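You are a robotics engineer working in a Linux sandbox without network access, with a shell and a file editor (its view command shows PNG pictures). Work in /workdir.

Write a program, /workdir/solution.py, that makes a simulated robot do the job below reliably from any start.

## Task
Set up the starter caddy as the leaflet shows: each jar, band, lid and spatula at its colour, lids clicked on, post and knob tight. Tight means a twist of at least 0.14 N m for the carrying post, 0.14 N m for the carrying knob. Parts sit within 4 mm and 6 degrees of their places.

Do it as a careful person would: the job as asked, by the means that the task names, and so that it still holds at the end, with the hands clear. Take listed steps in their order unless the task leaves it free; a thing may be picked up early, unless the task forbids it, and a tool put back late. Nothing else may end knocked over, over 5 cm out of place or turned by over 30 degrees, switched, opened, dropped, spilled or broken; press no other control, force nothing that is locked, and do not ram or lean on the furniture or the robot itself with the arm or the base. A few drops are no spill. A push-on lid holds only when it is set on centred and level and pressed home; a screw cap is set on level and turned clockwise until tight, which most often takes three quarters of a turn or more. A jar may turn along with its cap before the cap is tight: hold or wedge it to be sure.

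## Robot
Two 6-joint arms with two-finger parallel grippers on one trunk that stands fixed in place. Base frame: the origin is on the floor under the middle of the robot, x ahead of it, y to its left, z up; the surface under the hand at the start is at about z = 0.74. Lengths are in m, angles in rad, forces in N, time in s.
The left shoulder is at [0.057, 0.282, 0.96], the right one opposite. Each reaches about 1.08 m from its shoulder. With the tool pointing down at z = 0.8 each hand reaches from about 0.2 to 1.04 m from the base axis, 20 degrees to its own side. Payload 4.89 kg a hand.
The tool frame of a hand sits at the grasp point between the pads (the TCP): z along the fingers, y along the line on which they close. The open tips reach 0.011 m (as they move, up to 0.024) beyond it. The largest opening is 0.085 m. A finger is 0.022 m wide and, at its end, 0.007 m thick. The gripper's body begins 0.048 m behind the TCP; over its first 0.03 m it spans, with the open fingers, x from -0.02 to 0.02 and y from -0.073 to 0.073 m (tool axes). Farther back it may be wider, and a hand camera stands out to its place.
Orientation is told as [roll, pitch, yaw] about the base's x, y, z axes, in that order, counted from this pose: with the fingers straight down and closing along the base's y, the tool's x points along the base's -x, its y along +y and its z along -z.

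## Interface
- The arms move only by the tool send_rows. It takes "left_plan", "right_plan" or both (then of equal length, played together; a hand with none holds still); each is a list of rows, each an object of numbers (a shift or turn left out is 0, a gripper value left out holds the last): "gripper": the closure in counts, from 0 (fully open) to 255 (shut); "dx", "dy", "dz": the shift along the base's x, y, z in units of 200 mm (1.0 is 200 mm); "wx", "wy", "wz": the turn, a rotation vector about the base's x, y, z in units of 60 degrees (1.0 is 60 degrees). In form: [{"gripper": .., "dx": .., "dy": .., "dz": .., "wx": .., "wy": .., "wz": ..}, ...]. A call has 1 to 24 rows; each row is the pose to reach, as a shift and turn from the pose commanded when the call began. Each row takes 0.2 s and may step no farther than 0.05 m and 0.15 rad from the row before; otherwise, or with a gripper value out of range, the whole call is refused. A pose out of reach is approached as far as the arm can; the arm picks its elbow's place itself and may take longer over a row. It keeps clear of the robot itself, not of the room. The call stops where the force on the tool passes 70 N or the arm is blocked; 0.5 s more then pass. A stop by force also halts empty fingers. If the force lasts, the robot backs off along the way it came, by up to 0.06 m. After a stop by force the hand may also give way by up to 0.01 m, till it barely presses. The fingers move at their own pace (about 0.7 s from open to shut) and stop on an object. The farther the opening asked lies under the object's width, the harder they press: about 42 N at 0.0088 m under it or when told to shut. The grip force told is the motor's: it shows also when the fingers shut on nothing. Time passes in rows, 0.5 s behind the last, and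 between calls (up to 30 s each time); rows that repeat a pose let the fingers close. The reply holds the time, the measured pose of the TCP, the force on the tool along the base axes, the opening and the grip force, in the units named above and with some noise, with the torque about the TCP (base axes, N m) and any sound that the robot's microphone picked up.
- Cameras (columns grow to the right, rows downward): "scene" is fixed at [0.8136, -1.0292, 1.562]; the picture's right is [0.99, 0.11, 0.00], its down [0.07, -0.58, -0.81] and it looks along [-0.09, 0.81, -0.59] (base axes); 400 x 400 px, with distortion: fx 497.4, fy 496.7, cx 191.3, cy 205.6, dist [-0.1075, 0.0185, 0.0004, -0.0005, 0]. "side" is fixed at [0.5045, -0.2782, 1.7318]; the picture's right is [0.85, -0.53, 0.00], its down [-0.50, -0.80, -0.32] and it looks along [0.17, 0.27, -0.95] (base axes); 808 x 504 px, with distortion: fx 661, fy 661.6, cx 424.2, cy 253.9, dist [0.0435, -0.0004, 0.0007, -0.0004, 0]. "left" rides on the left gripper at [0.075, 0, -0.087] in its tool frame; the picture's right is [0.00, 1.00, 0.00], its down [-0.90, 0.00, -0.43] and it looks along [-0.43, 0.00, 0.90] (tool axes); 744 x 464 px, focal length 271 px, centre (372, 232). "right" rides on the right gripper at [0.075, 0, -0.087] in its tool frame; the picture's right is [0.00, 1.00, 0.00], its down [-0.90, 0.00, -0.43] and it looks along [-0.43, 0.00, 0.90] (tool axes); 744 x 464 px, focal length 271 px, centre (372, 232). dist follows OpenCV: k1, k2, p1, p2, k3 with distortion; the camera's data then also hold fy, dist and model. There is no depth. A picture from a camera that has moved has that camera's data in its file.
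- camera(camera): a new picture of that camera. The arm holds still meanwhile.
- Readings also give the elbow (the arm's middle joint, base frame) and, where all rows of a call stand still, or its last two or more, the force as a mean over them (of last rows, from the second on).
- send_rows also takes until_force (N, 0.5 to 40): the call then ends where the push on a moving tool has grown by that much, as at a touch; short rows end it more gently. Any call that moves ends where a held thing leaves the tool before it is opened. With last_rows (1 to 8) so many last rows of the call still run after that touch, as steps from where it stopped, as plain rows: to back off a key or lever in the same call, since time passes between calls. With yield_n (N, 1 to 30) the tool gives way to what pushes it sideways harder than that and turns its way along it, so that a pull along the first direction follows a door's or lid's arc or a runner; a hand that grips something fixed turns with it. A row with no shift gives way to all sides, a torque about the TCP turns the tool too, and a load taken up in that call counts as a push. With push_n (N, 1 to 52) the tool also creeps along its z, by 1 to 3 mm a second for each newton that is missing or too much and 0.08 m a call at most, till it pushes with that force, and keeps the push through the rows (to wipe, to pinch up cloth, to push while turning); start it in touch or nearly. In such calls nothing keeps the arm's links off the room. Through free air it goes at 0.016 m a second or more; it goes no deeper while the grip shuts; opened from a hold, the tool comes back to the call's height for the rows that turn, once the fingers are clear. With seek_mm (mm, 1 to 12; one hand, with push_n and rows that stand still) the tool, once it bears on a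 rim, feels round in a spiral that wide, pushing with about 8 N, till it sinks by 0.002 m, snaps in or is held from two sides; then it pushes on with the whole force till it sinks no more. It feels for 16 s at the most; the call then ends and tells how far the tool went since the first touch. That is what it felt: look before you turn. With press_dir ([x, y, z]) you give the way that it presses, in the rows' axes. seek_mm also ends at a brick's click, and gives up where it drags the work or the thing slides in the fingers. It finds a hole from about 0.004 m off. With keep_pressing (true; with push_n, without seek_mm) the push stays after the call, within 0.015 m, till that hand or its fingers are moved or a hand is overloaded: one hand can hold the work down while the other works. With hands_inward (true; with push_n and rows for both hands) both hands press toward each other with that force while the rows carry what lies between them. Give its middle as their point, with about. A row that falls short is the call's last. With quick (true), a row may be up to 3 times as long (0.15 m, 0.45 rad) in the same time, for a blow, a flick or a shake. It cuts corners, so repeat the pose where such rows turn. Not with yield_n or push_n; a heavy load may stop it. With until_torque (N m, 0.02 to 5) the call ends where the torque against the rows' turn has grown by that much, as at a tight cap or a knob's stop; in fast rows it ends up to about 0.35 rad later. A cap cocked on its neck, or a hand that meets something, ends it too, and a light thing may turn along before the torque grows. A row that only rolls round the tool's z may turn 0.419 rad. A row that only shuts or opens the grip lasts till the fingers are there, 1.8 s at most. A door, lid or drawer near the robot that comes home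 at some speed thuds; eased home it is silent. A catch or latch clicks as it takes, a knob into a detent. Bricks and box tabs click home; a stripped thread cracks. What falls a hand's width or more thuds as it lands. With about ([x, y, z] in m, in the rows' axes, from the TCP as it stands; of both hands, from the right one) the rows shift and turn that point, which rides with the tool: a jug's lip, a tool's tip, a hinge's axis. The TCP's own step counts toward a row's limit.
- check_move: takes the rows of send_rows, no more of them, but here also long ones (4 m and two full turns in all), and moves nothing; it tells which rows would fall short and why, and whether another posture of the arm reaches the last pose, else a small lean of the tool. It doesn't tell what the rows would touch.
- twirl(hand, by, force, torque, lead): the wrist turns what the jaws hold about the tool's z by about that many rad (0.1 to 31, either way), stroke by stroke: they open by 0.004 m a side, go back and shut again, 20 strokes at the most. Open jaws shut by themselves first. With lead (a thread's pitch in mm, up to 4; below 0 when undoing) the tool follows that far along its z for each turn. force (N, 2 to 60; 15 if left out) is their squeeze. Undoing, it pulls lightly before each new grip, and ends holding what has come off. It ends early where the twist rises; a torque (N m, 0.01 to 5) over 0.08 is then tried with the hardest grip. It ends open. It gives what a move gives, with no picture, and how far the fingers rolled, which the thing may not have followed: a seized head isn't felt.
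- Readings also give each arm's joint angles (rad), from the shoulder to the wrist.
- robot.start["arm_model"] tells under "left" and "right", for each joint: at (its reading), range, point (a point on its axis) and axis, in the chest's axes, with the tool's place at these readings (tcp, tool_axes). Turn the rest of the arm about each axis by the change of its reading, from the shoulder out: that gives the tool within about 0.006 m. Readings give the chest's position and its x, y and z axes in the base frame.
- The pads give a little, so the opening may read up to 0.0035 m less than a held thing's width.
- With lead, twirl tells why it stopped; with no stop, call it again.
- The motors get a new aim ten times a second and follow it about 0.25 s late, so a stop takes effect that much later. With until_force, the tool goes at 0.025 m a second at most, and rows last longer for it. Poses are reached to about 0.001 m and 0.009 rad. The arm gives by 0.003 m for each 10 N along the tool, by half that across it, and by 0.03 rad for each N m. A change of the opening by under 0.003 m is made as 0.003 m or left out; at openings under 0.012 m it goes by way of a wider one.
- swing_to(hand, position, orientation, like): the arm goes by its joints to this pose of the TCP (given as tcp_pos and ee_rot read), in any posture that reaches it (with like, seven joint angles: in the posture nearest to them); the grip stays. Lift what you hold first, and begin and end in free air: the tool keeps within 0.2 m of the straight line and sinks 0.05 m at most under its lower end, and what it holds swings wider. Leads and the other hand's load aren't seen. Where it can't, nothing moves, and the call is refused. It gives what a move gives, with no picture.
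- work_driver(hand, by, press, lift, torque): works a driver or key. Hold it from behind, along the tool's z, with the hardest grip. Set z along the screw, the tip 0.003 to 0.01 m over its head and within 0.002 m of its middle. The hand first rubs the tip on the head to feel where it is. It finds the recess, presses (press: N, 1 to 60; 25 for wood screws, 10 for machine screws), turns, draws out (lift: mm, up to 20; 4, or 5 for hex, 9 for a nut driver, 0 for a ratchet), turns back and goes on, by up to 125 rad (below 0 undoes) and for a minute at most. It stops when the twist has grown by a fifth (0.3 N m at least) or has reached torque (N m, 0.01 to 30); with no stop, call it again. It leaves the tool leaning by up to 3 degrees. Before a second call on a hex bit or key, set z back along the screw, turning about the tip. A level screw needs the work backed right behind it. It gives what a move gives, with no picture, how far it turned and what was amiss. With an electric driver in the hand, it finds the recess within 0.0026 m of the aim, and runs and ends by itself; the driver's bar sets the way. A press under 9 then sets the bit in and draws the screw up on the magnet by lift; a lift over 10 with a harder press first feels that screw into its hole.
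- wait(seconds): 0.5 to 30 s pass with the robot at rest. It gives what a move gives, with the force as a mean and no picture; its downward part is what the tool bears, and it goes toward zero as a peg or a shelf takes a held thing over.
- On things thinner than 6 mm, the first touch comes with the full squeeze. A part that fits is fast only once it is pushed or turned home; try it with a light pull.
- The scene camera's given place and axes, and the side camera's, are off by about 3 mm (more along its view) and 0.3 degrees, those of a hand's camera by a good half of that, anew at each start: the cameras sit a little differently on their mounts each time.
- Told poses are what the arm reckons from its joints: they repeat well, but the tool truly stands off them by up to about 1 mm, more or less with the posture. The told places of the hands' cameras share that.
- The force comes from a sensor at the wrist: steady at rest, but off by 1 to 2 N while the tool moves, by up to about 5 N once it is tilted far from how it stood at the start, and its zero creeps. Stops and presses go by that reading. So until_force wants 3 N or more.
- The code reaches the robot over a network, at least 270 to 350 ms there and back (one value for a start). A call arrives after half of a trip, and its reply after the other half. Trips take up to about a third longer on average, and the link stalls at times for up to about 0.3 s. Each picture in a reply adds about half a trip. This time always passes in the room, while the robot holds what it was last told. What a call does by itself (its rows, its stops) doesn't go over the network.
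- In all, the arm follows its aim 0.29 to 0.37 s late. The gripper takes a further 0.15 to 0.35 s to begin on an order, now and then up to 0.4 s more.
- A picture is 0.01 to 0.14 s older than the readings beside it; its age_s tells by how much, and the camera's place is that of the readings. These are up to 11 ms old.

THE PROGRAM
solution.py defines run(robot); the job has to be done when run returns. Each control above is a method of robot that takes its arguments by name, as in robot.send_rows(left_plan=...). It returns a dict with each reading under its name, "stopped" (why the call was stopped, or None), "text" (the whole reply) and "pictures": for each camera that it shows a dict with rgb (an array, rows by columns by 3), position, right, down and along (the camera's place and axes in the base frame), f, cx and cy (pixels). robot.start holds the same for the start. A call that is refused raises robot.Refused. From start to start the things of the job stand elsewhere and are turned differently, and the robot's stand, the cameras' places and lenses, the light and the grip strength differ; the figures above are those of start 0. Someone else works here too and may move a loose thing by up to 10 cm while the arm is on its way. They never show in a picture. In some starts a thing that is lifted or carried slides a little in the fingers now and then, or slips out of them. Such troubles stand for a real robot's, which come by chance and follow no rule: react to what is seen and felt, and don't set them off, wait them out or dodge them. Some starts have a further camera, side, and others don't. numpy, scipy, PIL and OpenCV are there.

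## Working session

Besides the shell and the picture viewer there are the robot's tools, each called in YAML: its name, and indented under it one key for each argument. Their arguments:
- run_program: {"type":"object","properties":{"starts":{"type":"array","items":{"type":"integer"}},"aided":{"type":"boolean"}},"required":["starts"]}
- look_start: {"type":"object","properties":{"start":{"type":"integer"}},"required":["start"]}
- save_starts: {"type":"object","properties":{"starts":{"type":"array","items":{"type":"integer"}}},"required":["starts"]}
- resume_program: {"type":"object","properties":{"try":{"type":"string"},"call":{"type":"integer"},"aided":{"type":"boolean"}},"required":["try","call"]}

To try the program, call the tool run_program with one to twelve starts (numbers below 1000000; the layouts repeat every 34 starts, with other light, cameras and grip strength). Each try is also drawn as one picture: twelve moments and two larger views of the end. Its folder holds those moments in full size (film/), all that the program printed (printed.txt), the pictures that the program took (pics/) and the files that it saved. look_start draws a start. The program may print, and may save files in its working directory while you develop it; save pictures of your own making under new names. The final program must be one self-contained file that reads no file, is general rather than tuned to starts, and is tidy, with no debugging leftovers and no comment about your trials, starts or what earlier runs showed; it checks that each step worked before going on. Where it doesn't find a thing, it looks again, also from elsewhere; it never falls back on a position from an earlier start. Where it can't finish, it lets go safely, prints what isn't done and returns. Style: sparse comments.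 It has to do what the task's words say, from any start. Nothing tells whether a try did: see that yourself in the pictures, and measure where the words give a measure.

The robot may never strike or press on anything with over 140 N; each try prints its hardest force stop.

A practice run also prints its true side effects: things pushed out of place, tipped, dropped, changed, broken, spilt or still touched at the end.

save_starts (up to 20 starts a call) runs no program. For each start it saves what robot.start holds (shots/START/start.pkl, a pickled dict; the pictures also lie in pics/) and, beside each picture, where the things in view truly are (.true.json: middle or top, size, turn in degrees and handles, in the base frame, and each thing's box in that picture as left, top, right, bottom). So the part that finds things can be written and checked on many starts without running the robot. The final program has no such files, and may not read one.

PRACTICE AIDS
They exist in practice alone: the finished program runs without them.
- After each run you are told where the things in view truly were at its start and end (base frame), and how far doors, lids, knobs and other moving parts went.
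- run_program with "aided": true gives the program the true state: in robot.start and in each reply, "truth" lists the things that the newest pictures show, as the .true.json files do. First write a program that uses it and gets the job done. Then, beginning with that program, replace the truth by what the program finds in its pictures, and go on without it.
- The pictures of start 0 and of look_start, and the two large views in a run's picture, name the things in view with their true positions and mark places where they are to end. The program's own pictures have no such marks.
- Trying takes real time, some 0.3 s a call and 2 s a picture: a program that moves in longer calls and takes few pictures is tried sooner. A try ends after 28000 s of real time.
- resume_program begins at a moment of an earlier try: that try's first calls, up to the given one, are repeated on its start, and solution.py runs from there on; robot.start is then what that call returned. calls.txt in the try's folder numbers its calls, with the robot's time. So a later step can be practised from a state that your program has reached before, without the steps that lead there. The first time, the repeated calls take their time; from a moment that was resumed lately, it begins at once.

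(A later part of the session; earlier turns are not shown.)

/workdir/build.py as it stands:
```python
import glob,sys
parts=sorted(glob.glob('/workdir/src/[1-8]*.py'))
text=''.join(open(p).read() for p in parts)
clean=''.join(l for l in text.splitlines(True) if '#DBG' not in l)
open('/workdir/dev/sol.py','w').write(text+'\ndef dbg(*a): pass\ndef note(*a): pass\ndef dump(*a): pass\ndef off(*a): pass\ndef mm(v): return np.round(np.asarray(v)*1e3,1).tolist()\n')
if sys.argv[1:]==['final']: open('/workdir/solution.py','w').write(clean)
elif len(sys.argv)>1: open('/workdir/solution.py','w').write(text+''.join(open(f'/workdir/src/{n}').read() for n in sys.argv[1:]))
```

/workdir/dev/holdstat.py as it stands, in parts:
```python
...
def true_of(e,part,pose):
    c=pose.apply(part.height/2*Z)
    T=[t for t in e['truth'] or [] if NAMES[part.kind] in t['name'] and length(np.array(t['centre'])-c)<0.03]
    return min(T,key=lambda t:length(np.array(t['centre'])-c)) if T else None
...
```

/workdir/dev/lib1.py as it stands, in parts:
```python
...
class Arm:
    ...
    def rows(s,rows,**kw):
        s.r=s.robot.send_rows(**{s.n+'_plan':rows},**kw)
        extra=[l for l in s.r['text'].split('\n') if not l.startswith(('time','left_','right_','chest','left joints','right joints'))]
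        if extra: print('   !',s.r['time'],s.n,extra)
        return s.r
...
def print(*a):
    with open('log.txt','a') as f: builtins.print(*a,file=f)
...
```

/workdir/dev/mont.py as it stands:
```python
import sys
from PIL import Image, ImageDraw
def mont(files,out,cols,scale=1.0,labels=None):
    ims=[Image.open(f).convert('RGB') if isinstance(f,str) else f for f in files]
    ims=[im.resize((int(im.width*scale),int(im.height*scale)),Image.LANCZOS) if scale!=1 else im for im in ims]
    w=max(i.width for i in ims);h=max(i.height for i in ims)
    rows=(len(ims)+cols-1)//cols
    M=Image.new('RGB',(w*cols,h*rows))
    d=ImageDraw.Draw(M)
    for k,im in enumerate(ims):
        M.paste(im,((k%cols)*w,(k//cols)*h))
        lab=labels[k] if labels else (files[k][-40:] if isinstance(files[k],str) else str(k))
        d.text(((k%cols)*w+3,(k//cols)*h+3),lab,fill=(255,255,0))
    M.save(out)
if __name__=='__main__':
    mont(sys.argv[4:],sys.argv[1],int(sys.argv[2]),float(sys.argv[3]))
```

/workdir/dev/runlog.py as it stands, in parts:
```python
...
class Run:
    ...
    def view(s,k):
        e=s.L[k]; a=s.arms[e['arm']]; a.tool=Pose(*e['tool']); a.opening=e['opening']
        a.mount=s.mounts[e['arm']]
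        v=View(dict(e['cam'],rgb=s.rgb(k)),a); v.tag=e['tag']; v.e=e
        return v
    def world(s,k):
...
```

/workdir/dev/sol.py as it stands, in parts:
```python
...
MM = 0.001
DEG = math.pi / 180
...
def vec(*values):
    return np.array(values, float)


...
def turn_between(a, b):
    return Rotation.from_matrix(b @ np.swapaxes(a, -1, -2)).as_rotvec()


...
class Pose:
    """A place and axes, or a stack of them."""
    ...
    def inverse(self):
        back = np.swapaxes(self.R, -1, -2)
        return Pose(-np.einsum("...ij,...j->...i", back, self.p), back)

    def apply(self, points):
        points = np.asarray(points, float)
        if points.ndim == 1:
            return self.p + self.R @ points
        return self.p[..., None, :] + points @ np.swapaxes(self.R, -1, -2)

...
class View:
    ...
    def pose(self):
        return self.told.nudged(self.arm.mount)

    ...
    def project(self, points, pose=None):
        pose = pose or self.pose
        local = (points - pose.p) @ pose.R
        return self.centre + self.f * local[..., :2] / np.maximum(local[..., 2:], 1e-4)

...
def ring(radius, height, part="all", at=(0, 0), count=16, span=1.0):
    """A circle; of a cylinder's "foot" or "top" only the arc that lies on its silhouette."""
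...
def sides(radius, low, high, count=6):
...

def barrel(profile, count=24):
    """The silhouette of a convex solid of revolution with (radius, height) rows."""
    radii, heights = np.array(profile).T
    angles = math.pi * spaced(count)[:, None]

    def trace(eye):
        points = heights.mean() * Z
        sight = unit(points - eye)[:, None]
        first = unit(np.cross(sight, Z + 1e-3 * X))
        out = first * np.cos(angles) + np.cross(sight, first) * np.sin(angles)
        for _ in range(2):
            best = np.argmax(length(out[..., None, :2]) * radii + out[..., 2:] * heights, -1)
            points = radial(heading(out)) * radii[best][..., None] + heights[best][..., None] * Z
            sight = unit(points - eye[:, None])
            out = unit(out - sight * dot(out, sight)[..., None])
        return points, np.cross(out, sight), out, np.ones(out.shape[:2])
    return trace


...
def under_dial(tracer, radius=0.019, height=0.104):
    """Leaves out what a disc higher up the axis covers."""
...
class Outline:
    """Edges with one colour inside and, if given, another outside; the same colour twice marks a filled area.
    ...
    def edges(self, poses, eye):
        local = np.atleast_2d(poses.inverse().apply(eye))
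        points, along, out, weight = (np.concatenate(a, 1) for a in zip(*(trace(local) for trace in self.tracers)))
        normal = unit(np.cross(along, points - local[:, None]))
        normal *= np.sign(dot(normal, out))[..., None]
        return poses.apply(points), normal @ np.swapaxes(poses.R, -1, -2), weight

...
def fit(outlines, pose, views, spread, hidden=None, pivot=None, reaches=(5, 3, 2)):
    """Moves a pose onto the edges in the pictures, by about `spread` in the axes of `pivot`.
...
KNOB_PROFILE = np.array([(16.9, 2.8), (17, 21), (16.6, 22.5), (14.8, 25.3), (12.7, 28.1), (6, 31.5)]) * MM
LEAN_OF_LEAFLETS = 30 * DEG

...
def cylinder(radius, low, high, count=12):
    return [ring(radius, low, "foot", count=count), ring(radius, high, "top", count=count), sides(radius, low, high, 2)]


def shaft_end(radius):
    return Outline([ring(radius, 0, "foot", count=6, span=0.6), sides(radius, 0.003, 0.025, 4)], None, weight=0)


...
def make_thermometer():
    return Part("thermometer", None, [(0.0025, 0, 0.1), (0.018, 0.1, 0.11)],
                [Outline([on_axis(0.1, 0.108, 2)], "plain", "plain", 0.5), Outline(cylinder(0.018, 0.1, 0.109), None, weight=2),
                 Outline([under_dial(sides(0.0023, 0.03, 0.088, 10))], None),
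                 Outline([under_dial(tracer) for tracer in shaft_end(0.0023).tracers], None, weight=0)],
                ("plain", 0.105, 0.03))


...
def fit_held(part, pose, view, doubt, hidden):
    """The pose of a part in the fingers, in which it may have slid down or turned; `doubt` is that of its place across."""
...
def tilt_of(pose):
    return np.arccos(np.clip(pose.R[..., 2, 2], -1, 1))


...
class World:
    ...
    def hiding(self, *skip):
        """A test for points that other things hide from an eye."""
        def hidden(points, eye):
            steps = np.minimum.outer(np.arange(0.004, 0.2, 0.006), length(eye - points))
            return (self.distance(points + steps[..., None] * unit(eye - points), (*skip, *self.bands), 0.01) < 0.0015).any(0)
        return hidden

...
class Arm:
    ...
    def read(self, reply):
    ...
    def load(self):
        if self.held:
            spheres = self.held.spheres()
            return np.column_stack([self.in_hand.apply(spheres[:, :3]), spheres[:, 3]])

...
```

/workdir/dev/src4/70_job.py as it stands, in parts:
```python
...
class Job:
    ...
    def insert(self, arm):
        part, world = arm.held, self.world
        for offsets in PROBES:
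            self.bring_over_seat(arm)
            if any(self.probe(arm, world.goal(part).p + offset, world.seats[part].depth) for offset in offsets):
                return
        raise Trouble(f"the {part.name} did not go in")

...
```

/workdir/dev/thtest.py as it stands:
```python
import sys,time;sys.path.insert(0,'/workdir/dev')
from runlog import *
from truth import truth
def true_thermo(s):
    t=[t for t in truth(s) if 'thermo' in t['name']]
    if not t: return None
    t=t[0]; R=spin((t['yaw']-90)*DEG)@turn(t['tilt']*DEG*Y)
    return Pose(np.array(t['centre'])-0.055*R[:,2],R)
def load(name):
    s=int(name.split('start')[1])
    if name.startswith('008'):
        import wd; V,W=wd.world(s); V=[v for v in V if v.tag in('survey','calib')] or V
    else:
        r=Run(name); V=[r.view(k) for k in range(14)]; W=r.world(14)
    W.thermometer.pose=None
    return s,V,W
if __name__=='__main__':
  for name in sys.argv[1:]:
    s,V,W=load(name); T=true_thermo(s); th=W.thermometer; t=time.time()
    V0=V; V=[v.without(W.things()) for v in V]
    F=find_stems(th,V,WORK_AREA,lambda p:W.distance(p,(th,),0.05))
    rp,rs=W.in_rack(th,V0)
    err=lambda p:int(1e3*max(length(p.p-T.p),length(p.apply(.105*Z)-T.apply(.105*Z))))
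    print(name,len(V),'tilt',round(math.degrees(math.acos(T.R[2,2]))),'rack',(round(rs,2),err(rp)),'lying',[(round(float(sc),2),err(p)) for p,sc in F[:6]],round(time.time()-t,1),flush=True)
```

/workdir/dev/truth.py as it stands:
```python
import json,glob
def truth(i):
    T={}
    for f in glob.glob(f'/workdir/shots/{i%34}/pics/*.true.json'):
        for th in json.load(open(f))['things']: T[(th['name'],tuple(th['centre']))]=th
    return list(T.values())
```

```bash
cd /workdir; cat runs/016_start35/log.txt | cut -c1-220 | head -70; ls runs | tail -12; ls dev
```

```text
  base 0.81 [-0.2, -0.3] -0.0
RESULT q 0.72 tilt 5.4 dir 40 mid [3.4, 3.0, 55.2] true ([3.9, 3.2, 0.0], 6, [0.743, 0.858])
  gripped 35.6 21.8 [-0.3, -0.1, 0.2]
  hold 2 0.72 [-0.3, -0.9, 1.5] 0.0 TRUE-est [-1.2, -0.6, 0.3] tilt 6
  hold 3 0.82 [0.2, -0.1, -0.1] 0.1 TRUE-est [-0.6, -0.4, 0.4] tilt 0
  base 0.93 [-0.1, -0.1] 0.0
  probe [0.0, 0.0] [-0.1, -0.1] 4 True height -1.1 of 22.0 [0.6, -0.2] [-0.6, 0.0, 1.5]
CASE 0 0 right lean 0 closing 170 held at [0.6, 0.2, -1.1] 0.3 -169 [-0.6, 0.0, 1.5]
  base 0.8 [-0.0, 0.2] -0.0
RESULT q 0.62 tilt 5.5 dir 138 mid [-3.5, 3.3, 55.0] true ([-3.1, 4.8, 0.0], 7, [0.743, 0.858])
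  gripped 36.0 22.3 [0.1, -0.2, 0.4]
  hold 6 0.69 [-0.3, -1.0, -0.0] 0.1 TRUE-est [0.2, -0.8, -0.5] tilt 7
  hold 7 0.76 [-3.5, -0.2, 1.9] 0.6 TRUE-est [-1.8, -2.7, 0.9] tilt 2
  base 0.94 [0.1, 0.2] 0.0
  probe [0.0, 0.0] [0.1, 0.3] 4 True height 20.1 of 22.0 [0.1, 0.2] [-0.9, 0.4, 1.1]
  probe [0.0, 0.0] [0.1, 0.3] 7 True height 20.1 of 22.0 [0.4, 0.6] [-0.6, 0.4, 1.1]
  probe [0.0, 0.0] [0.1, 0.3] 10 True height 20.1 of 22.0 [0.6, 1.0] [-0.5, 0.6, 1.6]
  hold 8 0.79 [-1.7, -0.0, 1.1] 0.5 TRUE-est [-2.6, -3.9, 2.8] tilt 3
  base 0.92 [-0.1, -0.4] 0.0
  probe [0.0, 0.0] [0.1, 0.0] 4 True height 18.9 of 22.0 [0.6, 0.0] [-1.0, 0.4, 1.4]
  probe [0.0, 0.0] [0.1, 0.0] 7 True height 18.9 of 22.0 [0.9, 0.3] [-0.4, 0.0, 1.7]
  probe [0.0, 0.0] [0.1, 0.0] 10 True height 18.8 of 22.0 [0.3, 0.4] [-0.6, 0.2, 1.3]
  hold 9 0.76 [-0.1, -0.1, 0.0] 0.0 TRUE-est [-3.2, -5.1, 2.0] tilt 4
  base 0.9 [-0.3, 0.2] 0.0
  probe [-0.8, -0.4] [-0.5, -0.0] 4 True height 18.7 of 22.0 [-0.2, 0.1] [-0.8, 0.5, 1.1]
  probe [-0.8, -0.4] [-0.5, -0.0] 7 True height 18.6 of 22.0 [0.0, 0.5] [-0.9, 0.7, 1.7]
  probe [-0.8, -0.4] [-0.5, -0.0] 10 True height 18.5 of 22.0 [-0.1, 0.7] [-1.1, 0.7, 1.9]
  probe [0.0, -0.9] [0.4, 0.3] 4 True height 18.5 of 22.0 [0.3, 0.3] [-0.6, 0.4, 1.3]
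  probe [0.0, -0.9] [0.4, 0.3] 7 True height 18.4 of 22.0 [0.6, 0.7] [-0.5, 0.6, 1.8]
  probe [0.0, -0.9] [0.4, 0.3] 10 True height 18.3 of 22.0 [1.0, 1.2] [-0.7, 0.2, 1.3]
  probe [0.8, -0.4] [0.2, -0.4] 4 True height 18.1 of 22.0 [0.1, 0.5] [-1.0, 0.4, 1.6]
  probe [0.8, -0.4] [0.2, -0.4] 7 True height 17.9 of 22.0 [0.4, 1.0] [-0.7, 0.6, 2.2]
  probe [0.8, -0.4] [0.2, -0.4] 10 True height 17.6 of 22.0 [0.3, 0.8] [-0.8, 0.5, 0.7]
  probe [0.8, 0.5] [-0.2, -0.3] 4 True height 17.6 of 22.0 [0.0, 0.3] [-0.4, 0.6, 1.4]
  probe [0.8, 0.5] [-0.2, -0.3] 7 True height 17.4 of 22.0 [0.5, 1.0] [-0.6, 0.6, 1.3]
  probe [0.8, 0.5] [-0.2, -0.3] 10 True height 17.1 of 22.0 [0.7, 0.6] [-0.6, 0.2, 1.5]
  probe [0.0, 0.9] [-0.2, 0.3] 4 True height 17.1 of 22.0 [-0.0, 0.1] [-0.7, 0.4, 1.3]
  probe [0.0, 0.9] [-0.2, 0.3] 7 True height 16.9 of 22.0 [0.5, 0.8] [-0.5, 0.5, 2.0]
  probe [0.0, 0.9] [-0.2, 0.3] 10 True height 16.7 of 22.0 [0.7, 1.2] [-0.8, 0.2, 1.2]
  probe [-0.8, 0.5] [-0.2, -0.3] 4 True height 16.6 of 22.0 [-0.1, -0.4] [-0.9, 0.1, 1.4]
  probe [-0.8, 0.5] [-0.2, -0.3] 7 True height 16.3 of 22.0 [0.4, 0.5] [-0.9, 0.4, 1.4]
  probe [-0.8, 0.5] [-0.2, -0.3] 10 True height 16.0 of 22.0 [0.5, 0.8] [-0.6, 0.6, 1.6]
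  hold 10 0.58 [8.0, 0.5, -0.9] 4.0 TRUE-est [-5.1, -6.5, 3.9] tilt 12
  base 0.9 [0.3, -0.1] 0.0
  hold 11 0.7 [0.0, -0.0, -0.0] 0.0 TRUE-est [-4.6, -6.8, 3.6] tilt 8
  base 0.91 [0.1, 0.1] -0.0
  probe [-1.7, -0.6] [0.3, -0.5] 4 True height 17.9 of 22.0 [-0.4, 0.0] [-0.7, 0.7, 1.2]
  probe [-1.7, -0.6] [0.3, -0.5] 7 True height 17.7 of 22.0 [-0.1, 0.4] [-0.8, 0.8, 1.1]
  probe [-1.7, -0.6] [0.3, -0.5] 10 True height 17.6 of 22.0 [0.5, 0.9] [-1.1, 0.6, 1.3]
  probe [-1.1, -1.5] [-0.0, 0.4] 4 True height 17.6 of 22.0 [0.1, 0.8] [-0.9, 0.5, 1.1]
  probe [-1.1, -1.5] [-0.0, 0.4] 7 True height 17.5 of 22.0 [0.4, 1.1] [-0.7, 0.5, 1.2]
  probe [-1.1, -1.5] [-0.0, 0.4] 10 True height 17.2 of 22.0 [0.5, 1.3] [-0.7, 0.8, 0.8]
  probe [0.0, -1.8] [0.0, 0.2] 4 True height 17.1 of 22.0 [0.0, 0.4] [-0.9, 1.0, 1.1]
  probe [0.0, -1.8] [0.0, 0.2] 7 True height 16.9 of 22.0 [0.5, 0.9] [-1.2, 0.9, 1.4]
  probe [0.0, -1.8] [0.0, 0.2] 10 True height 16.7 of 22.0 [0.9, 1.0] [-0.7, 0.6, 1.3]
  probe [1.1, -1.5] [-0.1, -0.1] 4 True height 16.5 of 22.0 [0.2, 0.1] [-1.0, 0.3, 1.3]
  probe [1.1, -1.5] [-0.1, -0.1] 7 True height 16.4 of 22.0 [0.3, 0.4] [-0.7, 0.4, 1.6]
  probe [1.1, -1.5] [-0.1, -0.1] 10 True height 16.3 of 22.0 [0.7, 0.8] [-0.6, 0.3, 1.2]
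  probe [1.7, -0.6] [0.3, -0.3] 4 True height 16.1 of 22.0 [0.7, -0.1] [-0.8, 0.6, 1.2]
  probe [1.7, -0.6] [0.3, -0.3] 7 True height 15.9 of 22.0 [1.1, 0.4] [-0.7, 0.2, 1.3]
  probe [1.7, -0.6] [0.3, -0.3] 10 True height 15.4 of 22.0 [1.1, 0.3] [-0.5, 0.6, 1.3]
  probe [1.7, 0.6] [-0.2, 0.0] 4 True height 15.3 of 22.0 [0.5, -0.8] [-0.9, 0.7, 1.7]
  probe [1.7, 0.6] [-0.2, 0.0] 7 True height 14.9 of 22.0 [0.7, 0.1] [-0.9, 0.8, 1.3]
  probe [1.7, 0.6] [-0.2, 0.0] 10 True height 14.2 of 22.0 [0.3, 0.2] [-0.7, 0.5, 0.2]
  probe [1.1, 1.5] [0.4, -0.7] 4 False height -13.4 of 22.0 [-0.5, -0.5] [-0.7, -0.1, 0.6]
CASE 0 2 right lean 0 closing -172 held at [0.1, 1.3, -12.4] 1.8 5 [-0.9, 0.5, -0.1]
  base 0.78 [-0.2, -0.1] 0.0
RESULT q 0.44 tilt 3.3 dir -84 mid [-0.2, -2.3, 55.0] true ([1.4, -17.2, -28.0], 75, [0.734, 0.811])
  gripped 26.4 0.0 [0.1, 0.0, 0.1]
Traceback (most recent call last):
013_start48
013_start54
013_start56
013_start58
013_start61
013_start65
013_start66
013_start68
014_start35
015_start35
015_start37
016_start35
colstat.py
data.py
geo.py
holdcache.py
holdpics.py
holdstat.py
lib0.py
lib1.py
losttest.py
mont.py
mosaic.py
plantest.py
resume.py
runlog.py
shapefit.py
show.py
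sol.py
src4
thtest.py
thtest2.py
truth.py
wd.py
```

```bash
cd /workdir; cat dev/holdstat.py dev/show.py dev/data.py | cut -c1-220; python - <<'E'
import glob,pickle
for d in sorted(glob.glob('runs/*')):
    try: L=pickle.load(open(d+'/log.pkl','rb'))
    except Exception: continue
    ks=[(k,e['tag'].split()[0]) for k,e in enumerate(L) if isinstance(e,dict) and e.get('held')=='thermometer' and e.get('tag')]
    if ks: print(d,ks)
E
```

```text
import sys,glob;sys.path.insert(0,'/workdir/dev')
from runlog import *
NAMES={'jar':'starter jar','band':'level band','spatula':'jar spatula','lid':'jar lid','pen':'marker pen','thermometer':'long thermometer','post':'post','knob':'knob'}
def true_of(e,part,pose):
    c=pose.apply(part.height/2*Z)
    T=[t for t in e['truth'] or [] if NAMES[part.kind] in t['name'] and length(np.array(t['centre'])-c)<0.03]
    return min(T,key=lambda t:length(np.array(t['centre'])-c)) if T else None
def cases(pat):
    for d in sorted(glob.glob('/workdir/runs/'+pat)):
        r=Run(d.split('/')[-1]); first={}
        for k,e in enumerate(r.L):
            if e['held'] and e['tag'].startswith(('lifted','over')):
                if e['tag'].startswith('lifted'): first[e['held']]=Pose(*e['in_hand'])
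                yield r,k,e,first[e['held']]
if __name__=='__main__':
    W=World(); N={p.name:p for p in W.parts}; n=0; miss=0; rows=[]
    for r,k,e,ih in cases(sys.argv[1]):
        part=N[e['held']]; tool=Pose(*e['tool']); pose=tool@ih; t=true_of(e,part,pose)
        if not t: miss+=1; continue
        n+=1; d=(np.array(t['centre'])-pose.apply(part.height/2*Z))@tool.R*1e3; tilt=math.degrees(math.acos(min(1,pose.R[2,2])))
        rows.append((part.kind,*d,t['tilt']-tilt))
        if length(d)>2.2 or abs(t['tilt']-tilt)>1.6: print(r.d[-7:],k,e['tag'],np.round(d,1),'tilt',t['tilt'],round(tilt,1),'lean',round(math.degrees(math.acos(-tool.R[2,2]))))
    print(n,miss)
    for kind in NAMES:
        a=np.array([x[1:] for x in rows if x[0]==kind])
        if len(a): print(kind,len(a),np.round(np.median(a,0),1),np.round(np.median(np.abs(a-np.median(a,0)),0)*1.5,1))
import numpy as np,cv2
from PIL import Image,ImageDraw
from mont import mont
def crop(v,part,pose=None,half=None,size=290,marks=True,reach=3):
    import sol
    pose=pose or part.pose
    c=v.project(pose.apply([0,0,part.height/2]))
    P=np.vstack([v.project(o.edges(pose,v.pose.p)[0][0]) for o in part.outlines])
    c=(P.min(0)+P.max(0))/2
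    half=half or max(15,(P.max(0)-P.min(0)).max()/2+8); k=size/(2*half)
    M=np.array([[k,0,size/2-k*c[0]],[0,k,size/2-k*c[1]]])
    im=Image.fromarray(cv2.warpAffine(v.rgb,M,(size,size),flags=cv2.INTER_CUBIC)); d=ImageDraw.Draw(im)
    for o in part.outlines:
        p,n,w=o.edges(pose,v.pose.p)
        for q in v.project(p[0][w[0]>0.3]):
            u=M@[*q,1]; d.ellipse([u[0]-1,u[1]-1,u[0]+1,u[1]+1],fill=(0,255,255))
    if marks:
        for q in sol.Marks(part.outlines,pose,v,reach).pixels:
            u=M@[*q,1]; d.point([(u[0],u[1]),(u[0]+1,u[1]),(u[0],u[1]+1),(u[0]+1,u[1]+1)],fill=(255,0,255))
    return im
def best_views(V,pose,n,h=0.0):
    ok=[v for v in V if v.open_at(v.project(pose.p+[0,0,h]))]
    return sorted(ok,key=lambda v:np.linalg.norm(v.pose.p-pose.p))[:n]
def top(P,size=(290,370),lines=()):
    im=np.full((size[1],size[0],3),255,np.uint8); k=size[0]/1.1
    f=lambda p:(int((p[0]-.3)*k),int((.7-p[1])*k))
    for p in P:
        c=cv2.applyColorMap(np.uint8([[np.clip((p[2]-.74)/.28,0,1)*255]]),cv2.COLORMAP_JET)[0,0][::-1]
        cv2.circle(im,f(p),1,[int(x) for x in c],-1)
    for L in lines: cv2.polylines(im,[np.array([f(p) for p in L],np.int32)],True,(0,0,0))
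    return Image.fromarray(im)
import pickle,glob,numpy as np,sys
from PIL import Image
sys.path.insert(0,'/workdir/dev')
from truth import truth
RUNS=[3,4,7,11,15,17,28,29,32,42]
def dataset(s,run='008'):
    d=f'/workdir/runs/{run}_start{s}'
    L=pickle.load(open(d+'/log.pkl','rb'))
    F=[f for f in sorted(glob.glob(d+'/pics/*.png')) if not f.split('/')[-1].startswith('000')]
    out=[]
    for (tag,arm,r,tr,cam),f in zip(L,F):
        cam=dict(cam); cam['rgb']=np.array(Image.open(f).convert('RGB'))
        out.append(dict(tag=tag,arm=arm,r=r,truth=tr,pic=cam,file=f))
    return out
class FakeArm:
    def __init__(s,name): s.name=name; s.mount=np.zeros(6); s.whites=[]
def views(s,run='008'):
    import sol
    arms={n:FakeArm(n) for n in ('left','right')}; V=[]
    for d in dataset(s,run):
        a=arms[d['arm']]; r=d['r']
        a.tool=sol.Pose(r[a.name+'_tcp_pos'],sol.Rotation.from_euler('xyz',r[a.name+'_ee_rot']).as_matrix()@sol.DOWN); a.opening=r[a.name+'_gripper_width']
        v=sol.View(d['pic'],a); v.tag=d['tag']; v.truth=d['truth']; v.r=r; V.append(v)
    return V,arms
runs/013_start35 [(102, 'lifted'), (103, 'over'), (104, 'over'), (105, 'over'), (106, 'over'), (107, 'over'), (108, 'over')]
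runs/013_start38 [(100, 'lifted'), (101, 'over'), (102, 'over')]
runs/013_start56 [(104, 'lifted'), (105, 'over')]
runs/013_start58 [(101, 'lifted'), (102, 'over')]
runs/015_start35 [(121, 'lifted'), (122, 'over')]
runs/016_start35 [(2, 'lifted'), (3, 'over'), (6, 'lifted'), (7, 'over'), (8, 'over'), (9, 'over'), (10, 'over'), (11, 'over')]
```

```bash
cd /workdir; python build.py; rm -f /tmp/a.png; cat > /tmp/t.py <<'E'
import sys;sys.path.insert(0,'/workdir/dev')
from runlog import *
ims=[]
for n,ks in (('013_start35',(102,103)),('013_start38',(100,101)),('013_start56',(104,105)),('013_start58',(101,102)),('015_start35',(121,122)),('016_start35',(3,7))):
    r=Run(n)
    for k in ks:
        v=r.view(k); e=r.L[k]; pose=v.tool@Pose(*e['in_hand'])
        c=v.project(pose.apply(0.025*Z)); s=5; H=32
        M=np.array([[s,0,200/2-s*c[0]],[0,s,400/2-s*c[1]]])
        im=Image.fromarray(cv2.warpAffine(v.rgb,M,(200,400),flags=cv2.INTER_CUBIC)); d=ImageDraw.Draw(im)
        u=M@[*v.project(pose.p),1]; d.ellipse([u[0]-1,u[1]-1,u[0]+1,u[1]+1],fill=(0,255,255))
        d.text((2,2),f'{n[-2:]} {k} {e["tag"][:6]}',fill=(255,0,255)); ims.append(im)
mont(ims,'/tmp/a.png',6)
E
python /tmp/t.py
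```

```text
(no output)
```

View /tmp/a.png

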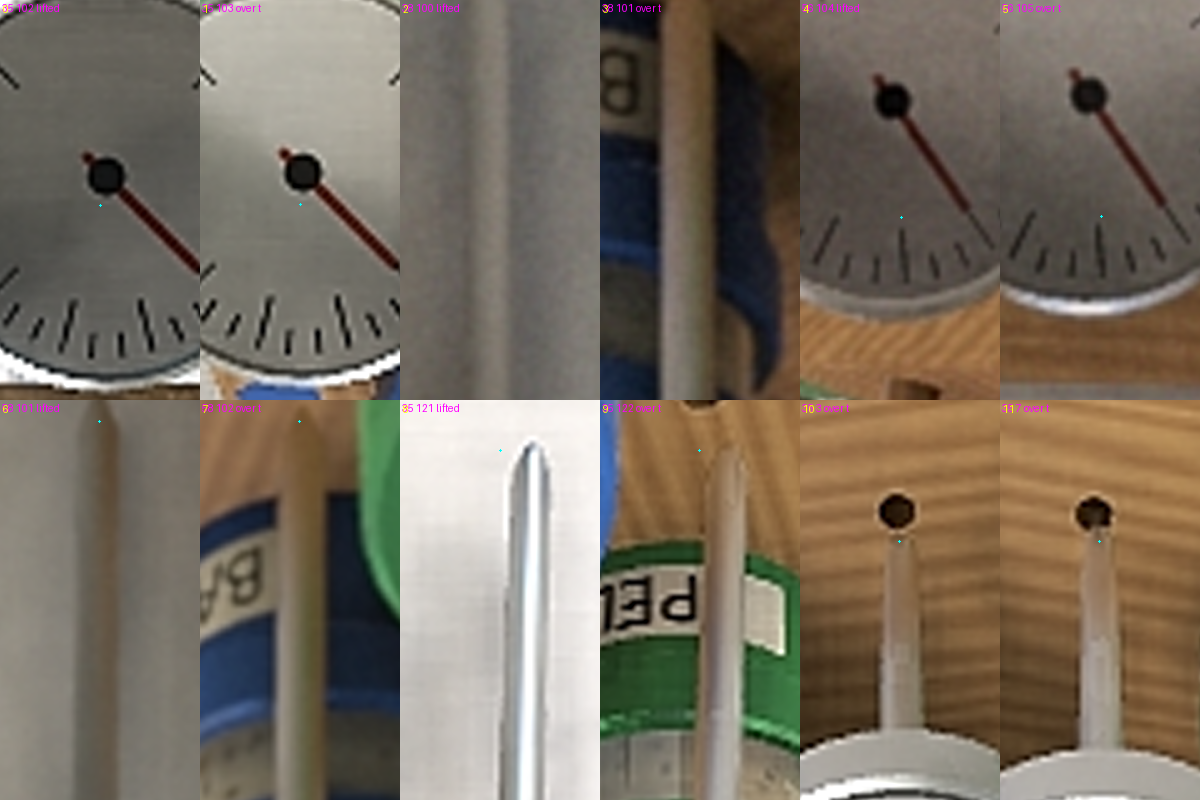

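```bash
cd /workdir; python - <<'E'
import re
def sub(path, old, new, count=1):
    s=open(path).read(); assert s.count(old)>=1, (path, old); open(path,'w').write(s.replace(old,new,count))
open('/workdir/dev/ed.py','w').write('''def sub(path, old, new):
    path='/workdir/src/'+[f for f in __import__('os').listdir('/workdir/src') if f.startswith(str(path))][0]
    s=open(path).read(); assert s.count(old)==1, (path, s.count(old), old); open(path,'w').write(s.replace(old,new))
''')
import sys; sys.path.insert(0,'dev')
from ed import sub
sub(25,'''def barrel(profile, count=24):
    """The silhouette of a convex solid of revolution with (radius, height) rows."""''','''def barrel(profile, count=24, steepest=1.0):
    """The silhouette of a convex solid of revolution with (radius, height) rows, where it faces no higher than `steepest`."""''')
sub(25,'''        return points, np.cross(out, sight), out, np.ones(out.shape[:2])''','''        return points, np.cross(out, sight), out, 1.0 * (out[..., 2] <= steepest)''')
sub(30,'''LEAN_OF_LEAFLETS''' + ''' = 30''','''TIP_PROFILE = np.array([(0.4, 0), (1.4, 2.2), (2.1, 4.8)]) * MM
LEAN_OF_LEAFLETS = 30''')
sub(30,'''Outline([under_dial(tracer) for tracer in shaft_end(0.0023).tracers], None, weight=0)],''','''Outline([under_dial(barrel(TIP_PROFILE, 20, -0.05)), under_dial(sides(0.0022, 0.006, 0.028, 4))], None, weight=0)],''')
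E
python build.py; cat > dev/thhold.py <<'E'
import sys;sys.path.insert(0,'/workdir/dev')
from runlog import *
from holdstat import true_of
import sol
for d in [d for p in sys.argv[1:] for d in sorted(glob.glob('/workdir/runs/'+p))]:
    L=pickle.load(open(d+'/log.pkl','rb')); ks=[k for k,e in enumerate(L) if e.get('held')=='thermometer' and e['tag']]
    if not ks: continue
    r=Run(d.split('/')[-1])
    for k in ks:
        v=r.view(k); e=r.L[k]; W=r.world(k); th=W.thermometer; first=e['tag'].startswith('lifted')
        if first: ih=Pose(*e['in_hand'])
        p0=v.tool@ih; th.pose=p0
        p,q=fit_held(th,p0,v,0.002 if first else 0.0003,W.hiding(th)); ih=v.tool.inverse()@p
        t=true_of(e,th,p); er=lambda p: np.round((np.array(t['centre'])-p.apply(0.055*Z))@v.tool.R*1e3,1) if t else None
        print(d[-11:],k,e['tag'][:6],'q',round(q,2),'lean',round(math.degrees(math.acos(-ih.R[2,2]))),'err before',er(p0),'after',er(p),'turn',np.round(turn_between(p0.R,p.R)@v.tool.R/DEG,1),'tilt',round(tilt_of(p)/DEG,1),t and t['tilt'])
E
python dev/thhold.py '013*' '015*' '016*'
```

```text
013_start35 102 lifted q 0.49 lean 45 err before [-1.2 -1.1 -0.5] after [ 3.4 -1.7  4.3] turn [-0.  -6.3  0. ] tilt 87.0 81
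013_start35 103 over t q 0.84 lean 45 err before [ 3.8 -1.4  4. ] after [ 8.1 -1.6 -1.7] turn [-0.  0. -0.] tilt 6.5 1
013_start35 104 over t q 0.94 lean 45 err before [ 7.7 -1.9 -2.3] after [ 7.7 -1.9 -2.3] turn [0. 0. 0.] tilt 10.5 4
013_start35 105 over t q 0.94 lean 45 err before [ 8.1 -1.  -2.2] after [ 8.1 -1.  -2.2] turn [ 0.  0. -0.] tilt 10.1 4
013_start35 106 over t q 0.94 lean 45 err before [ 8.1 -1.7 -2.5] after [ 8.1 -1.7 -2.5] turn [0. 0. 0.] tilt 10.5 4
013_start35 107 over t q 0.94 lean 45 err before [ 7.7 -1.5 -1.5] after [ 7.7 -1.5 -1.5] turn [0. 0. 0.] tilt 10.6 5
013_start35 108 over t q 0.94 lean 45 err before [ 7.7 -1.6 -2.5] after [ 7.7 -1.6 -2.5] turn [ 0.  0. -0.] tilt 10.6 5
013_start38 100 lifted q 0.51 lean 53 err before [ 3.9 -0.4  1.1] after [ 2.6 -0.4  0.9] turn [ 0. -0.  0.] tilt 80.5 81
013_start38 101 over t q 0.74 lean 53 err before [1.5 0.5 0. ] after [ 0.3  1.7 -0.2] turn [ 0.1 -0.   0. ] tilt 0.2 0
013_start38 102 over t q 0.72 lean 53 err before [ 0.   1.7 -0. ] after [-0.   1.9  0. ] turn [0. 0. 0.] tilt 0.2 0
013_start56 104 lifted q 0.89 lean 46 err before [ 1.4  1.  -1.9] after [ 2.4  0.6 -1.7] turn [-0. -0.  0.] tilt 80.5 81
013_start56 105 over t q 0.75 lean 46 err before [ 2.  -1.3 -1.1] after [ 4.5 -1.2 -3.7] turn [-0.  0. -0.] tilt 0.1 0
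013_start58 101 lifted q 0.78 lean 46 err before [ 2.8 -1.   0.9] after [ 0.6 -0.5  2.1] turn [-0.1  0.5 -0. ] tilt 80.8 81
013_start58 102 over t q 0.8 lean 46 err before [-0.7  0.4  2.4] after [-0.7  0.4  2.4] turn [-0. -0. -0.] tilt 0.6 1
015_start35 121 lifted q 0.43 lean 38 err before [0.7 3.5 0.1] after [0.9 2.9 0.1] turn [-0. -0. -0.] tilt 81.0 81
015_start35 122 over t q 0.52 lean 38 err before [ 1.4  3.3 -0.6] after [ 1.5  2.6 -0.5] turn [-0. -0.  0.] tilt 0.4 2
016_start35 2 lifted q 0.8 lean 0 err before [ 1.1 -0.6  1.3] after [0.3 0.2 1.3] turn [0.  0.1 0. ] tilt 5.5 6
016_start35 3 over t q 0.82 lean 1 err before [-0.2 -0.   1. ] after [ 1.5  0.1 -0.5] turn [-0.  -0.8  0. ] tilt 0.9 0
016_start35 6 lifted q 0.71 lean 0 err before [ 0.1 -1.6  0.6] after [ 2.9 -0.7 -1.9] turn [ 0.   0.1 -0. ] tilt 5.7 7
016_start35 7 over t q 0.86 lean 0 err before [ 2.9 -0.4 -1.5] after [ 3.  -0.1 -1.4] turn [ 0.  0. -0.] tilt 0.5 2
016_start35 8 over t q 0.81 lean 0 err before [ 3.1 -0.2 -2.1] after [ 3.2 -0.2 -2.1] turn [-0.  0.  0.] tilt 1.0 3
016_start35 9 over t q 0.73 lean 0 err before [ 4.5 -0.5 -1.3] after [ 4.6 -0.4 -1.3] turn [ 0.  0. -0.] tilt 1.4 4
016_start35 10 over t q 0.58 lean 0 err before [11.   0.8 -3.9] after [10.7  0.4 -4.1] turn [ 0.  0. -0.] tilt 1.7 12
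016_start35 11 over t q 0.72 lean 0 err before [10.5 -0.1 -4.3] after [10.5 -0.2 -4.4] turn [ 0. -0.  0.] tilt 2.6 8
```

```bash
cd /workdir; rm -f /tmp/a.png; cat > /tmp/t.py <<'E'
import sys;sys.path.insert(0,'/workdir/dev')
from runlog import *
from holdstat import true_of
ims=[]
for n,ks in (('013_start35',(103,)),('013_start56',(105,)),('016_start35',(3,2,0,4))):
    r=Run(n)
    for k in ks:
        v=r.view(k); e=r.L[k]; W=r.world(k); th=W.thermometer
        pose=v.tool@Pose(*e['in_hand']) if e['held'] else th.pose
        t=true_of(e,th,pose); print(t)
        c=v.project(pose.apply(0.105*Z)); s=4 if e['held'] else 7
        M=np.array([[s,0,200-s*c[0]],[0,s,200-s*c[1]]])
        im=Image.fromarray(cv2.warpAffine(v.rgb,M,(400,400),flags=cv2.INTER_CUBIC)); d=ImageDraw.Draw(im)
        if e['held']:
          for o in th.outlines[1:2]:
            p,nn,w=o.edges(pose,v.pose.p)
            for q in v.project(p[0][w[0]>0.3]):
                u=M@[*q,1]; d.ellipse([u[0]-1,u[1]-1,u[0]+1,u[1]+1],fill=(0,255,255))
        d.text((2,2),f'{n[-2:]} {k} {e["tag"][:6]}',fill=(255,0,255)); ims.append(im)
mont(ims,'/tmp/a.png',3)
E
python /tmp/t.py
```

```text
{'name': 'long thermometer', 'centre': [0.658, 0.052, 0.836], 'size': [0.036, 0.036, 0.11], 'yaw': -157.0, 'tilt': 1, 'foot_top_z': [0.781, 0.891]}
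{'name': 'long thermometer', 'centre': [0.741, -0.076, 0.838], 'size': [0.036, 0.036, 0.11], 'yaw': -145.0, 'tilt': 0, 'foot_top_z': [0.782, 0.893]}
{'name': 'long thermometer', 'centre': [0.66, 0.054, 0.836], 'size': [0.036, 0.036, 0.11], 'yaw': -151.0, 'tilt': 0, 'foot_top_z': [0.781, 0.891]}
{'name': 'long thermometer', 'centre': [0.664, 0.053, 0.832], 'size': [0.036, 0.036, 0.11], 'yaw': -150.0, 'tilt': 6, 'foot_top_z': [0.775, 0.889]}
{'name': 'long thermometer', 'centre': [0.665, 0.052, 0.801], 'size': [0.036, 0.036, 0.11], 'yaw': -150.0, 'tilt': 6, 'foot_top_z': [0.743, 0.858]}
{'name': 'long thermometer', 'centre': [0.661, 0.058, 0.801], 'size': [0.036, 0.036, 0.11], 'yaw': -150.0, 'tilt': 7, 'foot_top_z': [0.743, 0.858]}
```

View /tmp/a.png

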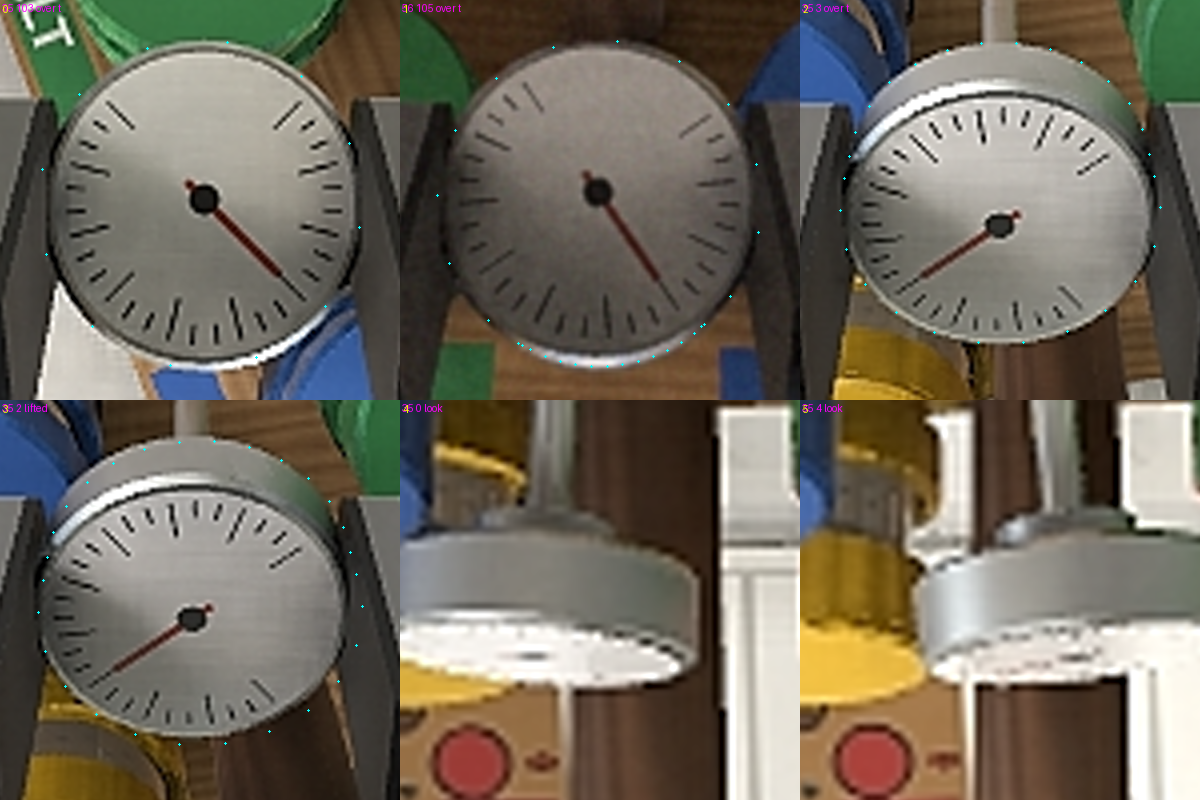

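```bash
cd /workdir; python - <<'E'
import sys; sys.path.insert(0,'dev')
from ed import sub
sub(30,'''Outline(cylinder(0.018, 0.1, 0.109), None, weight=2),''','''Outline(dial, None, weight=2),''')
sub(30,'''def make_thermometer():
''','''def make_thermometer():
    dial = [ring(0.018, 0.1005, "foot", count=10), sides(0.018, 0.101, 0.108, 2), ring(0.0172, 0.1098, count=16)]
''')
sub(35,'''    pads, rock = view.tool @ Pose(0.008 * Z), 0.02 if part.kind == "spatula" else 0.002
    best, quality = fit(part.outlines, pose, [view], vec(doubt, 0.0005, 0.0003, rock, 0.002, 0), hidden, pads)
    guesses = [(down, 0, vec(max(doubt, 0.001), 0.0005, 0.002, rock, 0.004, 0)) for down in (0.002, 0.0045, 0.007, 0.011)]
''','''    pads = view.tool @ Pose(0.008 * Z)
    rock, swing = {"spatula": (0.02, 0.002), "thermometer": (0.025, 0.015)}.get(part.kind, (0.002, 0.002))
    best, quality = fit(part.outlines, pose, [view], vec(doubt, 0.0005, 0.0003, rock, swing, 0), hidden, pads)
    guesses = [(down, 0, vec(max(doubt, 0.001), 0.0005, 0.002, rock, swing + 0.002, 0)) for down in (0.002, 0.0045, 0.007, 0.011)]
''')
E
python build.py; python dev/thhold.py '013*' '015*' '016*'
```

```text
013_start35 102 lifted q 0.62 lean 39 err before [-1.2 -1.1 -0.5] after [-0.7 -1.6 -0.5] turn [-0.3 -0.  -0. ] tilt 80.6 81
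013_start35 103 over t q 0.74 lean 45 err before [-0.3 -1.3 -0.8] after [ 4.9 -2.2  2.5] turn [-0.6 -5.9  0. ] tilt 6.1 1
013_start35 104 over t q 0.82 lean 45 err before [ 4.4 -2.4  1.9] after [ 4.4 -2.5  1.9] turn [-0.  0.  0.] tilt 10.2 4
013_start35 105 over t q 0.82 lean 45 err before [ 4.9 -1.5  2. ] after [ 4.9 -1.6  2. ] turn [-0. -0.  0.] tilt 9.8 4
013_start35 106 over t q 0.83 lean 45 err before [ 4.9 -2.3  1.7] after [ 4.9 -2.3  1.7] turn [-0. -0. -0.] tilt 10.1 4
013_start35 107 over t q 0.82 lean 45 err before [ 4.5 -2.1  2.6] after [ 4.5 -2.1  2.6] turn [-0.  0.  0.] tilt 10.2 5
013_start35 108 over t q 0.82 lean 45 err before [ 4.5 -2.3  1.6] after [ 4.5 -2.3  1.6] turn [-0.  0.  0.] tilt 10.2 5
013_start38 100 lifted q 0.56 lean 52 err before [ 3.9 -0.4  1.1] after [ 2.2 -0.4  0.6] turn [ 0.3 -0.6  0. ] tilt 80.0 81
013_start38 101 over t q 0.66 lean 53 err before [ 1.2  0.5 -0.3] after [ 0.8  1.7 -0.1] turn [0.9 0.3 0. ] tilt 0.9 0
013_start38 102 over t q 0.66 lean 53 err before [0.5 1.7 0.1] after [0.1 1.7 0.4] turn [-0.3  0.4 -0. ] tilt 0.7 0
013_start56 104 lifted q 0.68 lean 45 err before [ 1.4  1.  -1.9] after [ 1.4  0.5 -2.2] turn [-0.2  0.3 -0. ] tilt 80.1 81
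013_start56 105 over t q 0.69 lean 47 err before [ 0.9 -1.3 -1.6] after [ 3.5 -1.  -0.7] turn [ 0.2 -1.8 -0. ] tilt 1.5 0
013_start58 101 lifted q 0.9 lean 46 err before [ 2.8 -1.   0.9] after [ 0.4 -0.5  1.2] turn [-0.5  0.5  0. ] tilt 80.8 81
013_start58 102 over t q 0.78 lean 46 err before [-0.9  0.4  1.5] after [-0.8  0.4  1.4] turn [-0.2 -0.2  0. ] tilt 0.8 1
015_start35 121 lifted q 0.54 lean 37 err before [0.7 3.5 0.1] after [ 0.7  2.5 -0.2] turn [-0.8 -0.5 -0. ] tilt 80.5 81
015_start35 122 over t q 0.81 lean 37 err before [ 1.3  2.9 -1. ] after [ 1.4  1.8 -1. ] turn [-1.2 -0.2  0. ] tilt 2.0 2
016_start35 2 lifted q 0.82 lean 0 err before [ 1.1 -0.6  1.3] after [0.2 0.3 1.2] turn [ 0.   0.1 -0. ] tilt 5.5 6
016_start35 3 over t q 0.83 lean 1 err before [-0.4  0.1  1. ] after [-0.9  0.   1. ] turn [-0.2  0.6  0. ] tilt 0.8 0
016_start35 6 lifted q 0.74 lean 2 err before [ 0.1 -1.6  0.6] after [-0.1 -0.6  0.5] turn [0.5 1.4 0. ] tilt 7.0 7
016_start35 7 over t q 0.84 lean 2 err before [-0.1 -0.3  1. ] after [-0.1 -0.1  1.1] turn [-0.3  0.2  0. ] tilt 2.0 2
016_start35 8 over t q 0.9 lean 2 err before [ 0.1 -0.2  0.4] after [-0.4 -0.2  0.4] turn [-0.2  0.6  0. ] tilt 3.1 3
016_start35 9 over t q 0.85 lean 3 err before [ 1.  -0.5  1.2] after [ 0.5 -0.4  1.2] turn [0.1 0.6 0. ] tilt 4.1 4
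016_start35 10 over t q 0.65 lean 4 err before [ 6.9  0.8 -1.4] after [ 5.7  0.3 -1.5] turn [-0.3  1.   0. ] tilt 5.5 12
016_start35 11 over t q 0.67 lean 4 err before [ 5.5 -0.2 -1.7] after [ 4.9 -0.2 -1.7] turn [0.3 0.6 0. ] tilt 1.7 8
```

```bash
cd /workdir; cat dev/plantest.py | cut -c1-250; ls runs | tr '\n' ' '; cat runs/013_start35/log.txt | grep -v "cand\|^found\|gripped\|  base" | tail -30 | cut -c1-160
```

```text
import sys,time;sys.path.insert(0,'/workdir/dev')
from thtest import *
class FakeRobot:
    start=pickle.load(open('/workdir/shots/0/start.pkl','rb'))
def state(name):
    s=int(name.split('start')[1]); W=World()
    D=pickle.load(open(f'/tmp/w/{s}.pkl' if name.startswith('008') else f'/workdir/runs/{name}/world.pkl','rb'))
    for p in [W.base,W.rack]+W.parts:
        if p.name in D['parts']: p.pose=Pose(*D['parts'][p.name])
    for q in D['scenery']: W.scenery.append(make_leaflet()); W.scenery[-1].pose=Pose(*q)
    if 'boxes' in D:
        for p,R,so in D['boxes']: W.scenery.append(Part('box',None,so,[])); W.scenery[-1].pose=Pose(p,R)
    else: W.fence_off(load(name)[1])
    T=true_thermo(s); W.thermometer.pose=T
    for p in W.parts: W.put(p,p.pose)
    FakeRobot.start.setdefault('text',''); FakeRobot.start.setdefault('stopped',None)
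    return W,[Arm(FakeRobot,n,W) for n in ('left','right')]
def tell(p): return p and f"{p.arm.name[0]} w{p.hold.width*1e3:.0f} l{p.lean/DEG:.0f} roll{math.degrees(math.asin(p.target.R[2,1])):.0f} c{p.cost:.1f}{' HALF' if p.halfway else ''}"
if __name__=='__main__':
  for name in sys.argv[2:]:
    W,arms=state(name); out=[]; t=time.time()
    for part in W.parts:
        if sys.argv[1]=='all' or part is W.thermometer:
            for _ in range(3):
                p=plan_to_carry(arms,W,part); out.append(f"{part.name.split()[-1][:3]}:{tell(p)}")
                if not p or not p.halfway: break
                W.put(part,p.goal)
        W.put(part,W.goal(part).shifted(-THREAD_TURNS.get(part.kind,0)*PITCH*Z))
    print(name,round(time.time()-t,1),' | '.join(out),flush=True)
003_start0 004_start2 005_start12 007_start0 008_start11 008_start15 008_start17 008_start28 008_start29 008_start3 008_start32 008_start4 008_start42 008_start7 009_start29 010_start1 010_start2 010_start29 010_start5 011_start2 012_start12 012_start2 012_start6 013_start35 013_start37 013_start38 013_start43 013_start48 013_start54 013_start56 013_start58 013_start61 013_start65 013_start66 013_start68 014_start35 015_start35 015_start37 016_start35   probe [0.4, 0.2] 4 True height 16.4 of 22.0 [0.2, 0.3] [-2.7, -0.4, 1.8]
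  probe [0.4, 0.2] 7 True height 16.4 of 22.0 [0.3, 0.3] [-2.5, -0.2, 1.9]
  probe [0.4, 0.2] 10 True height 16.4 of 22.0 [0.4, 0.4] [-2.4, -0.1, 2.3]
TROUBLE the thermometer did not go in [657.3, 54.5, 770.4]
Traceback (most recent call last):
  File "solution.py", line 1473, in work
    self.install(part)
    ~~~~~~~~~~~~^^^^^^
  File "solution.py", line 1452, in install
    self.insert(arm)
    ~~~~~~~~~~~^^^^^
  File "solution.py", line 1374, in insert
    raise Trouble(f"the {part.name} did not go in")
<run_path>.Trouble: the thermometer did not go in

During handling of the above exception, another exception occurred:

Traceback (most recent call last):
  File "solution.py", line 1537, in run
    try: _run(robot)
         ~~~~^^^^^^^
  File "solution.py", line 1499, in run
    Job(robot).work()
    ~~~~~~~~~~~~~~~^^
  File "solution.py", line 1478, in work
    world.seated.pop(part, None)
    ^^^^^
NameError: name 'world' is not defined. Did you mean: 'self.world'?

cpu 30
```

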